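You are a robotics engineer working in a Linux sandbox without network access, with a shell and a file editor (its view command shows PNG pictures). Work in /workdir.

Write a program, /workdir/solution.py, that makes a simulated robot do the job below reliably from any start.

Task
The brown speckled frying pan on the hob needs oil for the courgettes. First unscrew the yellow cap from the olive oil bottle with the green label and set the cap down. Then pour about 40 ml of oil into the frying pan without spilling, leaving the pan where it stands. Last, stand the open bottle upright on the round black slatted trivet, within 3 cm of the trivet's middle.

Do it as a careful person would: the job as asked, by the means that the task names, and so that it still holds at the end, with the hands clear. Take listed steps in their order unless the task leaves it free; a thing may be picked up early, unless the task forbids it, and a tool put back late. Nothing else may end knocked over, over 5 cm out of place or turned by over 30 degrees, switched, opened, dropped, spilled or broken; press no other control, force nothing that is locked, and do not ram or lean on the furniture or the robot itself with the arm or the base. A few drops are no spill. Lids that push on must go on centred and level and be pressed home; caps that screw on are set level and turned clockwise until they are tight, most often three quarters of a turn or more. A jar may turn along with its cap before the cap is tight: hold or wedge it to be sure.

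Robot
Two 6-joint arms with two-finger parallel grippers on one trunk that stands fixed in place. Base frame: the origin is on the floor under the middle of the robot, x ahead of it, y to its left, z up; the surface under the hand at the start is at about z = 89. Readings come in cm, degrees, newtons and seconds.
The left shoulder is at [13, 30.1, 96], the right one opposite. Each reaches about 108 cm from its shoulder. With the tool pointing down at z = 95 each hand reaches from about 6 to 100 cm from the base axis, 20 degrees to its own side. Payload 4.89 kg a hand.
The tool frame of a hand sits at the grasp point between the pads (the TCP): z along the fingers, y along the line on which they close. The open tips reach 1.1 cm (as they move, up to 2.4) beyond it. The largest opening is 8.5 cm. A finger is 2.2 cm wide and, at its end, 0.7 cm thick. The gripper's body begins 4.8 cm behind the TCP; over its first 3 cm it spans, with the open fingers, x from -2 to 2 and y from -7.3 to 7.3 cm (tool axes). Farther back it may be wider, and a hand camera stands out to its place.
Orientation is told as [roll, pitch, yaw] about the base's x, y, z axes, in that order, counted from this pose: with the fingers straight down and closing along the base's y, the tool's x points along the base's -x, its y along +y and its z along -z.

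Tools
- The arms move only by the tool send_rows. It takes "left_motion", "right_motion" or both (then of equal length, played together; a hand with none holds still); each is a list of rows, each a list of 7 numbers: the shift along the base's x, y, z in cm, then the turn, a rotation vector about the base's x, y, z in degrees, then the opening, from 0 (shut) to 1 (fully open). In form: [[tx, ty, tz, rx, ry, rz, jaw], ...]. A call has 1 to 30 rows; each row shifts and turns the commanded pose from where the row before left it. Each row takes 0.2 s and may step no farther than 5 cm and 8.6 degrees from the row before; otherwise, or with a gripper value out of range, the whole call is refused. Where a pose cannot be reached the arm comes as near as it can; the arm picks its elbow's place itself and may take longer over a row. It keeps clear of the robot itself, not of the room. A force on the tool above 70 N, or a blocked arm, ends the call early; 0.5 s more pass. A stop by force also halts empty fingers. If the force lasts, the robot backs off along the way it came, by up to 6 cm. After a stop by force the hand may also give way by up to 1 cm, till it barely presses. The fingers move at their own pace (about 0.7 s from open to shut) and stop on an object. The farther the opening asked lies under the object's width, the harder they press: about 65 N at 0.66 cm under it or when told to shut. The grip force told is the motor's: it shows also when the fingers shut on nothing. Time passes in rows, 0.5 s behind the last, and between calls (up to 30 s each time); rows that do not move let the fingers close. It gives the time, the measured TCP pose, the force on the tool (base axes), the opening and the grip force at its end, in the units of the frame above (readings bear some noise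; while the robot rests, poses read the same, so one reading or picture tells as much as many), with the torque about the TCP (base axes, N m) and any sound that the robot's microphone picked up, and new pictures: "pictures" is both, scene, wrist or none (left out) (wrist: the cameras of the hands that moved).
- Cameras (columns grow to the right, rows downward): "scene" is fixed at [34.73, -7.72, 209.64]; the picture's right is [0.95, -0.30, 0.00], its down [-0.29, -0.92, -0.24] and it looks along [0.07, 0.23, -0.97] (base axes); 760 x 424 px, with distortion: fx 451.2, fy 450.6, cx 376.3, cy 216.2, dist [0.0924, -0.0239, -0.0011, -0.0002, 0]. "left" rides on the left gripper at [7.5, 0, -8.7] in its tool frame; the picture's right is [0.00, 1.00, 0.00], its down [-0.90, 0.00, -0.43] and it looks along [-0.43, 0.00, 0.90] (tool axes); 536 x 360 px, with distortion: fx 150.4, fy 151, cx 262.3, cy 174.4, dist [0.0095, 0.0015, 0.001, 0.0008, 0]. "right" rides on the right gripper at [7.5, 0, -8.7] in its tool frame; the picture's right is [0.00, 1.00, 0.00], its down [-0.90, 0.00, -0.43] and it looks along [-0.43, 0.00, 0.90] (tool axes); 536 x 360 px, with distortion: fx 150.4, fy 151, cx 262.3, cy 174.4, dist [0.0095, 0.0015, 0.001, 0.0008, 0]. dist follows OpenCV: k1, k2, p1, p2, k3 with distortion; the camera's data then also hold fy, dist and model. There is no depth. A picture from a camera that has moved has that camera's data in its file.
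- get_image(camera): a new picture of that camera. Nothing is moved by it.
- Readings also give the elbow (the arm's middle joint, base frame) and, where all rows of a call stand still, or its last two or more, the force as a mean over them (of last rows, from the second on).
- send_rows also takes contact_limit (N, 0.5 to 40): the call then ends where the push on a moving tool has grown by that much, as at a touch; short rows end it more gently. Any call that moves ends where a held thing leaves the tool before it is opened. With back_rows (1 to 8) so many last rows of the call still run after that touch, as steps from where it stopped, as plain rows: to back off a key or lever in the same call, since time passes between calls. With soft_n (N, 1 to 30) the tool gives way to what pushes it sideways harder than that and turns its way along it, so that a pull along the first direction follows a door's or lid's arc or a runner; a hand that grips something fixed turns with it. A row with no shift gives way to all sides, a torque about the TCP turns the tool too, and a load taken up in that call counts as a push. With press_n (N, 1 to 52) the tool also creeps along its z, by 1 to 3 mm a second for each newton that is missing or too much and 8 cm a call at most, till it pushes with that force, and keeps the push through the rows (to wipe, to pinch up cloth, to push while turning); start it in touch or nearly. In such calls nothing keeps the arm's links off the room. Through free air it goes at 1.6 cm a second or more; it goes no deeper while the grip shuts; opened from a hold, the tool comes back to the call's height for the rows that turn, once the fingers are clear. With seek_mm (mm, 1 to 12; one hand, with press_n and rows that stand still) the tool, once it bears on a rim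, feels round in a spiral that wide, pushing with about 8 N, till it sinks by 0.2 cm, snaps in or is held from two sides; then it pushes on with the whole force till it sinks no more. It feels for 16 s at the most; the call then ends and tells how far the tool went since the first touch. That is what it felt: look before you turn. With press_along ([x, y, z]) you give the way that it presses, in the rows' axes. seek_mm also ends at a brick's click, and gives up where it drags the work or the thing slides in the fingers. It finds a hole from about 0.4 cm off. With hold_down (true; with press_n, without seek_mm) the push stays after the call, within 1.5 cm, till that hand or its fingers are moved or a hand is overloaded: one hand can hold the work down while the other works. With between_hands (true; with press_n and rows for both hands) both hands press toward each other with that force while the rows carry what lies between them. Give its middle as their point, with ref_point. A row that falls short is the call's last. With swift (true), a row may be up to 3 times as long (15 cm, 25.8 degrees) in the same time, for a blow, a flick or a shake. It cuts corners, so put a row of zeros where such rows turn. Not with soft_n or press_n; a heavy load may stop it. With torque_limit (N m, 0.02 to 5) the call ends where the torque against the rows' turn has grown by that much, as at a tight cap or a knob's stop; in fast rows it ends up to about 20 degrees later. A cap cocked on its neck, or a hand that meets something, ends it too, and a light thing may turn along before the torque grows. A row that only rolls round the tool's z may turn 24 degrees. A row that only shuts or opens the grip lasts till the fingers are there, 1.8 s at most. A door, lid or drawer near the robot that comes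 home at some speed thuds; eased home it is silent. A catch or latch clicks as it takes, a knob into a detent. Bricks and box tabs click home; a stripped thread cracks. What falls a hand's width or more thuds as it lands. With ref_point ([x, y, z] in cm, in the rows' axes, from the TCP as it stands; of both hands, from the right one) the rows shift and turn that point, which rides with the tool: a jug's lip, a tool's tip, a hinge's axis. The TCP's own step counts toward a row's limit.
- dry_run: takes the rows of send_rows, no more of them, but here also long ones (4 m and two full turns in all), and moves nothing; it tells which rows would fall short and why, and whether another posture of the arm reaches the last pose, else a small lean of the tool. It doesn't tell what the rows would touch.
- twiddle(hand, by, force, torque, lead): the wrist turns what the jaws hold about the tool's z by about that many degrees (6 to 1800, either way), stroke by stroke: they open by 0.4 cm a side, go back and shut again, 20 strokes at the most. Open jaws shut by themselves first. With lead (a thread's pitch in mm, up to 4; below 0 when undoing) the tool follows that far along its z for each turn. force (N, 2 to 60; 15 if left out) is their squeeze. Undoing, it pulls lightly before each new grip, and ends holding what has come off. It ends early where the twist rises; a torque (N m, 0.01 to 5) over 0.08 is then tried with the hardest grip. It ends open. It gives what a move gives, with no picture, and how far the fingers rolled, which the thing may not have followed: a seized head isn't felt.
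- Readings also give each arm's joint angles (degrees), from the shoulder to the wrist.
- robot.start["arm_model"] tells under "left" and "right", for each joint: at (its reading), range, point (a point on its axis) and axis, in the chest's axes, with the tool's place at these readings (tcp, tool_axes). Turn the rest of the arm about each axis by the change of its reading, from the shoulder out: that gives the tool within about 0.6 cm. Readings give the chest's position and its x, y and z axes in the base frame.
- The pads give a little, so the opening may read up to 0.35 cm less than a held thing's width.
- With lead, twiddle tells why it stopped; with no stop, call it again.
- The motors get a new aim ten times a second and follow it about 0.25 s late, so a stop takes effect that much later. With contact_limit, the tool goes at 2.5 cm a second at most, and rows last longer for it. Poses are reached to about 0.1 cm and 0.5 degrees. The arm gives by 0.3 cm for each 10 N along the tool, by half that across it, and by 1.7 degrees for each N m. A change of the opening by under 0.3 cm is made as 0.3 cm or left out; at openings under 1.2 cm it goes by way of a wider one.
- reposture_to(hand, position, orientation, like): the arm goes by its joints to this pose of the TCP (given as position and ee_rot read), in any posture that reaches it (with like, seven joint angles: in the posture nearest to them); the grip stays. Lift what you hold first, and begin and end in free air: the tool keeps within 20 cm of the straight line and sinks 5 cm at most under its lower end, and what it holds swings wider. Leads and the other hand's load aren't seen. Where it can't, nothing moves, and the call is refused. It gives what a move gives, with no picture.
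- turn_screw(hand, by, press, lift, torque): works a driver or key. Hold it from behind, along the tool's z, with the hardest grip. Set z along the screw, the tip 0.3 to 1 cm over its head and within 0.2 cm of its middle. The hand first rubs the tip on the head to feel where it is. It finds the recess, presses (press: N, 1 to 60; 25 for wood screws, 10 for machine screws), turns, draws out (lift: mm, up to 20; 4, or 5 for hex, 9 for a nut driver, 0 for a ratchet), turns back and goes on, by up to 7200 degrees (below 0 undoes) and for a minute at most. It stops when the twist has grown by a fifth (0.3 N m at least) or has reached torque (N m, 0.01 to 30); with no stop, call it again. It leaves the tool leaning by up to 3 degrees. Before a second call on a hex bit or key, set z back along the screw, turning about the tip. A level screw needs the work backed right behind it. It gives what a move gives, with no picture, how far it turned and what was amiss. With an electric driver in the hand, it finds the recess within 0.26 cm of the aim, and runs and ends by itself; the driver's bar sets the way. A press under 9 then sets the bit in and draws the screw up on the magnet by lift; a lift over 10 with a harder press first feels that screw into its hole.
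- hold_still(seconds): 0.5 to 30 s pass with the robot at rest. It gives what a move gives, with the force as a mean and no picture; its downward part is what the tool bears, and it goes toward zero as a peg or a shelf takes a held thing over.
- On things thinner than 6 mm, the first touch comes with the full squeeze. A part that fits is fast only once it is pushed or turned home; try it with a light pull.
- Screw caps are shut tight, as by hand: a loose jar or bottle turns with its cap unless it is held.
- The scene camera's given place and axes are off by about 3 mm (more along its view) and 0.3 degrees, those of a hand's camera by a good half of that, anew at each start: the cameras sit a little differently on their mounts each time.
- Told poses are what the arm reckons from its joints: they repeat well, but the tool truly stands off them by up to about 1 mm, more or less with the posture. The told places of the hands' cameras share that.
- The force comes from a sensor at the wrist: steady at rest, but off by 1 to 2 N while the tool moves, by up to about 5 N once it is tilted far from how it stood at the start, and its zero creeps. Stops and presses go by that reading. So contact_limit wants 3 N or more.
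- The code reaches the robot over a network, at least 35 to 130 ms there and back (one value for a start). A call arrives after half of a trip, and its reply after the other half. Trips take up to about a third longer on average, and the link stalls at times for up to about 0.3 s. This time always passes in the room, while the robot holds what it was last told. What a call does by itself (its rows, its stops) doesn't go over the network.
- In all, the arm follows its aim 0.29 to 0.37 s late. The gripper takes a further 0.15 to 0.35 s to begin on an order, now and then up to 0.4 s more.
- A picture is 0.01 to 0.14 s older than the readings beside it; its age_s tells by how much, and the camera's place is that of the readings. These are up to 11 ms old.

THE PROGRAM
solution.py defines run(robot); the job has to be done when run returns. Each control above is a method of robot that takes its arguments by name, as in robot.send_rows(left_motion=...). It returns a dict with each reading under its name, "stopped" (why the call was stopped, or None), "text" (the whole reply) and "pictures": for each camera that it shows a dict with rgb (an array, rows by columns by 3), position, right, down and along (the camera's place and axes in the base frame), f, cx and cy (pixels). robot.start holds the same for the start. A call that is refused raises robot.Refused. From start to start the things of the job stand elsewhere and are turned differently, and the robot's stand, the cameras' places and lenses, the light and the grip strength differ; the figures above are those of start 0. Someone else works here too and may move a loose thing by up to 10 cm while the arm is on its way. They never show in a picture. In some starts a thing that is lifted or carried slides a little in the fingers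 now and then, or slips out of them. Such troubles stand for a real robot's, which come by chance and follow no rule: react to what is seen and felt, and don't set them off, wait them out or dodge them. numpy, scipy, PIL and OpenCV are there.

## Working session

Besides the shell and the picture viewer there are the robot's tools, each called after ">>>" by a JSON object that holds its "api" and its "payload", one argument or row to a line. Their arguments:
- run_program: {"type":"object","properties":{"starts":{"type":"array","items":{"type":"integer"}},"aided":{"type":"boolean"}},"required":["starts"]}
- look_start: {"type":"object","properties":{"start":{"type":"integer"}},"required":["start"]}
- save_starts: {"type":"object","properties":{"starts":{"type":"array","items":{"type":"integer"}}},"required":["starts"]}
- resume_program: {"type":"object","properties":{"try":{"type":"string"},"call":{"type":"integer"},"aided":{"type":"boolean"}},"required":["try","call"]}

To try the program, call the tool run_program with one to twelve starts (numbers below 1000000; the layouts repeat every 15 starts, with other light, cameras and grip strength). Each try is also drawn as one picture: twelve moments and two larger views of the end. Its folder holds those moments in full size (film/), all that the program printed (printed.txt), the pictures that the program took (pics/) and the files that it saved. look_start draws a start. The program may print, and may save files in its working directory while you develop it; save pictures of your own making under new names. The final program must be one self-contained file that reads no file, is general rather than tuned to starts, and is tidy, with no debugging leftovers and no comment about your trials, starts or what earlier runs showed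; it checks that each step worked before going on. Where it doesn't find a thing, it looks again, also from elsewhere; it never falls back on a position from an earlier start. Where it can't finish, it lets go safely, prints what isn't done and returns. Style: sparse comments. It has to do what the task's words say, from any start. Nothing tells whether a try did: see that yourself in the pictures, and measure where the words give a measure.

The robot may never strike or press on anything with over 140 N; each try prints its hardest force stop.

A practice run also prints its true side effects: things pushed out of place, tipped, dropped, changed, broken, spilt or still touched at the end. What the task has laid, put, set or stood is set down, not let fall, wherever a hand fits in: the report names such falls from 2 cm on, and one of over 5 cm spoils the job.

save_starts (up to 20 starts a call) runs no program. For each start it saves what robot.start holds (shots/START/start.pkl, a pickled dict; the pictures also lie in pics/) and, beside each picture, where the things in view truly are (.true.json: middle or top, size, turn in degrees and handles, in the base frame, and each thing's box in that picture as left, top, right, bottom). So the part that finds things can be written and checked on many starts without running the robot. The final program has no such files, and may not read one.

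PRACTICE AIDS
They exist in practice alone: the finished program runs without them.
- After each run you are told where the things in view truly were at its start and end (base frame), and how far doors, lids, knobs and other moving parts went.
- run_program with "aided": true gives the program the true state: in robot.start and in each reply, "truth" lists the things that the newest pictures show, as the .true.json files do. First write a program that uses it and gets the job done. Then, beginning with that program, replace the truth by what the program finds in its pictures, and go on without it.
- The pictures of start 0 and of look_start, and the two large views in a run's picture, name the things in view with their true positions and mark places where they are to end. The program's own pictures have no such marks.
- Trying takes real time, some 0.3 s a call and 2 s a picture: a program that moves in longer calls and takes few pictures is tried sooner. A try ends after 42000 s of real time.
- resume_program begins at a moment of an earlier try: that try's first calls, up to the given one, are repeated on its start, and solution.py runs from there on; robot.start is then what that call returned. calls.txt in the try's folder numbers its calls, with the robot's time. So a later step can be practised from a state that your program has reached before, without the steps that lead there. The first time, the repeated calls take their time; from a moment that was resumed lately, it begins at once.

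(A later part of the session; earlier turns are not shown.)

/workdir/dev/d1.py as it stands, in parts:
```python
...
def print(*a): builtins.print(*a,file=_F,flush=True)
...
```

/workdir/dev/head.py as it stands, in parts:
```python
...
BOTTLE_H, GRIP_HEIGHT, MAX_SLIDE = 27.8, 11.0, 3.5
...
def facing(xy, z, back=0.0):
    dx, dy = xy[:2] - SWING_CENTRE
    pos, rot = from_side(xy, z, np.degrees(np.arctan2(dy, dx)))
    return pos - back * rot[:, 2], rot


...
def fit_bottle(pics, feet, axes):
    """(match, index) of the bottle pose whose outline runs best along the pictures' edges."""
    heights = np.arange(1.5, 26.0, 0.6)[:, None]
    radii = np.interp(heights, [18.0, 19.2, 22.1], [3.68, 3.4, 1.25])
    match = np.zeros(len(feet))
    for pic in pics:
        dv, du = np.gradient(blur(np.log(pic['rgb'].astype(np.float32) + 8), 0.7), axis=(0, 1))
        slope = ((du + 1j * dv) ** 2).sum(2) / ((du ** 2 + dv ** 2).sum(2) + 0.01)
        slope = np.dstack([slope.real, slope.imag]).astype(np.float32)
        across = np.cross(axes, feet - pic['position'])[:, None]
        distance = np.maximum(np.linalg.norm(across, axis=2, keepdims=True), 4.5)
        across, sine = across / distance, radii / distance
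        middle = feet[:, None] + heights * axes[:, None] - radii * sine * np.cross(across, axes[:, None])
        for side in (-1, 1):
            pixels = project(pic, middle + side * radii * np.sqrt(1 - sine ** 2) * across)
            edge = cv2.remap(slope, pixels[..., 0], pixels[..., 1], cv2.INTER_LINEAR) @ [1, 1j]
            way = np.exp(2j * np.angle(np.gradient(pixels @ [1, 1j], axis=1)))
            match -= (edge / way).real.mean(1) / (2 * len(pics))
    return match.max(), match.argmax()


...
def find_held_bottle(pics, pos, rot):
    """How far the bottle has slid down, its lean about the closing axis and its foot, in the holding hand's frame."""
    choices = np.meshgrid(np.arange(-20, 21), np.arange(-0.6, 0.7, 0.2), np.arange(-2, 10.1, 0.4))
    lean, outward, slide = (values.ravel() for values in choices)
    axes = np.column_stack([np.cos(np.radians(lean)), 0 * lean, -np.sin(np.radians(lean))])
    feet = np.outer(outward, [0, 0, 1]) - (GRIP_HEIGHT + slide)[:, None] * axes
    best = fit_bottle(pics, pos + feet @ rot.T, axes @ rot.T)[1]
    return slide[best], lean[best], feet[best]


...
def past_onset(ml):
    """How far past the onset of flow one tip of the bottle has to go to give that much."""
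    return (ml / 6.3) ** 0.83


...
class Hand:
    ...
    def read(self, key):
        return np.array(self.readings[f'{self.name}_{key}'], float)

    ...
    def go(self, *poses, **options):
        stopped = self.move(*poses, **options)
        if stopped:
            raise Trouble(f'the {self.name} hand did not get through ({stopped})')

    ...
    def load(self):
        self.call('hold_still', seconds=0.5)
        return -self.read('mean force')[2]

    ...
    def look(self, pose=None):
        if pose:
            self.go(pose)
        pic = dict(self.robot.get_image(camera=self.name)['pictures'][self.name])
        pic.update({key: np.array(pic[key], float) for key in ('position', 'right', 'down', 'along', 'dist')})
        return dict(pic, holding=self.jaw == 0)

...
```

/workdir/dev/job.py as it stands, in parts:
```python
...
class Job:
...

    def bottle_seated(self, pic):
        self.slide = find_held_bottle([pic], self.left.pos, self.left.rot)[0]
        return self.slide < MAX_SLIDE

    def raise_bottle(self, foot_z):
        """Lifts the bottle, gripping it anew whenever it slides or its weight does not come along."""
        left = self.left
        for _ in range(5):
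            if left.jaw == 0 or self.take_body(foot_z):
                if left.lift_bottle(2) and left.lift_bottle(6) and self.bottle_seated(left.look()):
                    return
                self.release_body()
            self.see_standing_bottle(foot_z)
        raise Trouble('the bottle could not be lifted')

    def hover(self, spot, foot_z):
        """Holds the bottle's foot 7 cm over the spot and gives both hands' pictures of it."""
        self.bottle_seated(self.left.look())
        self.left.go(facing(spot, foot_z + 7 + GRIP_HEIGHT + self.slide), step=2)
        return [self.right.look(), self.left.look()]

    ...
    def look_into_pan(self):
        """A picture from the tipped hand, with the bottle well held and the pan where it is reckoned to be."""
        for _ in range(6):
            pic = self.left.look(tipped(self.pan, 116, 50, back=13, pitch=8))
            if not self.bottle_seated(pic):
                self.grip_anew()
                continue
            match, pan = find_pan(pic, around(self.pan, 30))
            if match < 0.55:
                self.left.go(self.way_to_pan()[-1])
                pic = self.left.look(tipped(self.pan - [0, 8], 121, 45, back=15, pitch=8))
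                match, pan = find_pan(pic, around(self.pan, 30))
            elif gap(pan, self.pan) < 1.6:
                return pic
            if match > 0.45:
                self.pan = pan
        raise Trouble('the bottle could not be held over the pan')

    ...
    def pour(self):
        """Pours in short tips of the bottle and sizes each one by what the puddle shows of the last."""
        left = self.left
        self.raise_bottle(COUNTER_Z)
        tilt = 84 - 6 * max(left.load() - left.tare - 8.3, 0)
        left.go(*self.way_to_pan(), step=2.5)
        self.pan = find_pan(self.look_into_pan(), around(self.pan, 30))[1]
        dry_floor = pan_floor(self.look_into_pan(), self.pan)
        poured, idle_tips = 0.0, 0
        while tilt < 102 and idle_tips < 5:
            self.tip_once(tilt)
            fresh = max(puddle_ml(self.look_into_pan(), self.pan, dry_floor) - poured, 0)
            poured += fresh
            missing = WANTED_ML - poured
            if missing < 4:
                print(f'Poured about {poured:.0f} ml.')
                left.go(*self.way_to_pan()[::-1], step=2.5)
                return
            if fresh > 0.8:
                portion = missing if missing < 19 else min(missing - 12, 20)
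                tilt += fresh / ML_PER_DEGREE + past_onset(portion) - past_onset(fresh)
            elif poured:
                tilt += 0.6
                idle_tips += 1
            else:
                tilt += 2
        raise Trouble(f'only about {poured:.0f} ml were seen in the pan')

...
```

```bash
cd /workdir/dev; cat > t39.py <<'E'
import pickle,numpy as np
from head import past_onset
S=pickle.load(open('seq26.pkl','rb'))
for M in (45,55,65,80,100):
    last,mid=[],[]
    for run,o in S.items():
        o=[x for x in o if x[1]>0]
        for i in range(1,len(o)):
            e=past_onset(o[i-1][2])+o[i][0]-o[i-1][0]-o[i-1][2]/M
            (last if i==len(o)-1 else mid).append(o[i][2]-6.3*max(e,0)**(1/.83))
    print(M,'last %.1f+-%.1f  mid %.1f+-%.1f'%(np.mean(last),np.std(last),np.mean(mid),np.std(mid)))
E
python3 t39.py
python3 - <<'E'
h=open('head.py').read(); j=open('job.py').read()
def rep(s,a,b):
    assert s.count(a)==1,a
    return s.replace(a,b)
h=rep(h,'''            way = np.exp(2j * np.angle(np.gradient(pixels @ [1, 1j], axis=1)))
            match -= (edge / way).real.mean(1) / (2 * len(pics))
''','''            step = np.gradient(pixels @ [1, 1j], axis=1)
            weight = np.ones(step.shape)
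            if pic['holding']:  # from this close, the fingers hide the foreshortened lower part
                weight = np.minimum(abs(step), 30) * (pixels[..., 1] > 0) * (pixels[..., 1] < pic['cy'] + 50) + 1e-6
            match -= np.average((edge * np.exp(-2j * np.angle(step))).real, 1, weight) / (2 * len(pics))
''')
h=rep(h,'''    choices = np.meshgrid(np.arange(-20, 21), np.arange(-0.6, 0.7, 0.2), np.arange(-2, 10.1, 0.4))
    lean, outward, slide = (values.ravel() for values in choices)
''','''    ranges = np.arange(-1.2, 9, 0.4), np.arange(-12, 13, 2), np.arange(-0.3, 0.4, 0.15), np.arange(-1.5, 1.3, 0.3)
    slide, lean, sideways, outward = (values.ravel() for values in np.meshgrid(*ranges))
''')
h=rep(h,"    feet = np.outer(outward, [0, 0, 1]) - (GRIP_HEIGHT + slide)[:, None] * axes","    feet = np.column_stack([0 * lean, sideways, outward]) - (GRIP_HEIGHT + slide)[:, None] * axes")
j=rep(j,"if missing < 4:","if missing < 5:")
open('head.py','w').write(h); open('job.py','w').write(j)
E
cat > t40.py <<'E'
from head import *
import pickle,time
A,B=pickle.load(open('/tmp/held.pkl','rb'))
E=[]
for a in A:
    a['pics'][0]=dict(a['pics'][0],holding=False); t=time.time()
    s,l,f=find_held_bottle(a['pics'],a['pos'],a['rot']); E.append([*(f-a['foot']),l])
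    if abs(l)>3 or abs(f-a['foot']).max()>.8: print(a['name'],a['n'],round(s,1),l,(f-a['foot']).round(1))
print('rms',np.sqrt((np.array(E)**2).mean(0)).round(2),time.time()-t)
R={}
for b in B: R.setdefault(b[0],[]).append(round(float(find_held_bottle([b[3]],b[4],b[5])[0]),1)+0)
for k,v in R.items(): print(k,*v)
E
python3 t40.py
```

```text
45 last 1.9+-2.6  mid -0.7+-3.5
55 last 1.4+-2.7  mid -1.1+-3.5
65 last 1.0+-2.7  mid -1.3+-3.5
80 last 0.6+-2.8  mid -1.6+-3.5
100 last 0.3+-2.8  mid -1.8+-3.5
021_start43 111 0.0 -2 [ 0.  -0.3 -1.3]
021_start48 111 0.0 -4 [ 0.2  0.1 -0.8]
023_start41 152 0.0 0 [0.1 0.2 2.4]
024_start67 113 4.8 4 [ 0.3  0.2 -0.5]
024_start74 110 3.6 8 [-0.6 -0.1 -0.6]
025_start62 88 6.0 0 [0.3 0.1 0.9]
025_start64 113 2.4 4 [-0.4 -0.3  0.4]
025_start67 116 2.4 6 [ 0.4 -0.1 -0.4]
025_start72 112 4.8 2 [-0.2 -0.2  1. ]
026_start83 112 2.0 4 [ 0.1 -0.2  0.2]
026_start87 116 2.8 6 [-0.3  0.4  0.5]
rms [0.28 0.16 0.58 2.51] 0.627694845199585
014_start3 0.8 0.8 0.8 0.8 1.2 2.0
014_start5 0.0 0.4 0.4 0.8 0.8 1.2 0.8 0.8 1.2 1.2
021_start40 -0.4 0.0 0.0 0.0 -0.4 -0.4 -0.4 0.0 -0.4 -0.4 -0.4
021_start41 0.0 0.0 0.0 0.0 0.0 0.0 0.0 0.0 0.0 0.0
021_start42 0.8 0.8 0.8 0.8 0.8 0.8 1.2 1.2 1.2 1.6 0.8
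021_start43 0.0 -0.4 -0.4 -0.4 -0.4 -0.4 -0.4 -0.4 0.0 0.0
021_start44 0.4 0.0 0.4 0.0 0.0 0.4 0.0 0.4 0.0 0.0
021_start48 0.0 0.4 0.0 0.4 0.0 0.4 0.4 0.4 0.4 0.0
023_start40 0.0 0.0 -0.4 0.0 -0.4 0.0 -0.4 -0.4 -0.4 -0.4 -0.4 -0.4 0.0
023_start41 0.0 0.0 0.0 0.0 0.0 0.0 0.0 0.0 -0.4 0.0 0.0 0.0
023_start42 0.4 0.4 0.8 0.8 0.8 0.8 0.8 0.8 0.4 0.4 1.2
023_start43 0.0 0.0 0.0 0.0 0.0 0.0 0.0 0.0 0.0 0.0
023_start44 0.0 0.0 0.0 0.0 0.0 0.0 0.0 0.0 0.0
024_start60 -0.4 -0.4 -0.4 0.0 0.0 -0.4 0.0 0.0 0.0 0.4
024_start61 0.0 0.0 0.0 0.0 0.0 0.0 0.0 0.0 0.0 0.0
024_start62 0.4 0.4 0.4 0.4 0.4 0.0 0.4 0.4 0.4 0.4
024_start64 8.8 8.4 8.8 7.6 8.8 0.8
024_start65 0.0 0.0 -0.4 0.0 0.4 -0.4 0.0 0.0 0.0
024_start66 -0.8 -0.8 -0.8 -0.8 -0.8 -0.8 -0.8 -0.8 0.0 -0.8 0.8
024_start67 3.6 3.6 3.6 3.6 3.6 3.6 4.0 4.0 4.4 4.4 5.2
024_start68 -0.4 -0.4 0.0 0.0 -0.4 0.0 -0.4 0.0 0.0 0.0
024_start69 0.0 -0.8 0.0 -0.8 0.0 0.0 0.0 0.0 0.0 0.0
024_start72 0.0 0.0 0.0 0.0 0.0 0.0 0.0 0.0 0.4
024_start74 0.0 -0.4 0.0 -0.4 1.2 1.2 1.6 2.0 2.4 2.8
024_start78 0.0 0.4 0.4 0.4 0.4 0.4 0.4 0.4 0.4 0.4
025_start60 0.4 0.0 0.0 0.0 0.0 0.0 0.0 0.0 0.0 0.0 0.0 0.4 -0.4
025_start62 6.4 6.8 6.0 0.4 0.0 0.0 0.0 0.0 0.0 0.0 0.0 0.0 0.0 0.4 0.4 0.4
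025_start64 0.4 0.4 0.4 0.4 0.4 0.4 0.4 0.4 1.2 1.2 2.0 2.0
025_start67 0.0 0.0 0.0 0.8 0.0 0.8 1.2 1.2 1.2 2.0 2.0 2.4 2.4
025_start72 4.4 4.4 4.4 4.4 4.8 4.4 4.4 4.4 4.4 4.8 0.0 0.0 0.8 0.0 0.0
025_start74 0.4 0.0 0.0 0.0 0.0 0.0 0.0 0.0 0.8 0.0 0.0 0.8
026_start80 0.4 0.4 0.4 0.4 0.4 0.4 0.4 0.4 0.4 0.4 0.4 0.4
026_start81 0.0 0.0 0.0 0.0 0.0 0.0 0.0 0.0 0.0 0.4 1.2 0.4
026_start82 5.2 5.6 0.4 0.4 0.4 0.4 0.4 0.4 0.4 0.4 0.4 0.4 1.2 1.6
026_start83 0.4 0.0 0.0 0.0 0.0 0.0 0.0 0.8 1.6 2.0 2.4 2.4
026_start84 0.0 0.0 0.0 0.0 0.4 0.8 0.8 1.2 1.2 2.4 2.4
026_start85 0.4 0.0 0.4 0.0 0.0 0.0 0.0 0.0 0.0 0.4 0.4 0.4
026_start86 0.4 0.0 0.0 0.0 0.0 0.0 0.0 0.0 0.0 0.0 0.4 0.0
026_start87 0.0 0.4 0.4 0.4 0.4 0.4 0.4 0.4 1.2 1.2 1.6 2.0 2.4
026_start88 0.4 0.4 0.4 0.4 0.4
026_start89 -0.8 0.0 0.0 -0.4 0.0 0.0 0.0 0.0 0.0 0.0 0.0 0.0 0.0
026_start91 2.4 2.8 2.4 2.8 2.8 2.8 2.8 2.8 2.8 3.6 4.8 5.2 0.4 0.4
026_start93 0.0 -0.8 0.0 0.0 -0.4 0.0 0.0 0.0 0.0 0.0 0.0 0.0
```

```bash
cd /workdir/dev; python3 - <<'E'
j=open('job.py').read()
def rep(s,a,b):
    assert s.count(a)==1,a
    return s.replace(a,b)
j=rep(j,"    def bottle_seated(self, pic):","    def see_slide(self, pic):")
j=rep(j,"        return self.slide < MAX_SLIDE\n","        return self.slide\n")
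j=rep(j,"and self.bottle_seated(left.look()):","and self.see_slide(left.look()) < MAX_SLIDE:")
j=rep(j,'''        self.bottle_seated(self.left.look())
        self.left.go(facing(spot, foot_z + 7 + GRIP_HEIGHT + self.slide), step=2)''','''        slide = self.see_slide(self.left.look())
        self.left.go(facing(spot, foot_z + 7 + GRIP_HEIGHT + slide), step=2)''')
j=rep(j,"if not self.bottle_seated(pic):","if self.see_slide(pic) > MAX_SLIDE:")
j=rep(j,"portion = missing if missing < 19","portion = missing - 1 if missing < 19")
open('job.py','w').write(j)
E
cat head.py job.py > ../solution.py; cp ../solution.py final_c.py; grep -n bottle_seated ../solution.py; awk 'length>120' ../solution.py; python3 -c "import sys;sys.path.insert(0,'..');import solution"; rm -rf ../__pycache__
```

```text
(no output)
```

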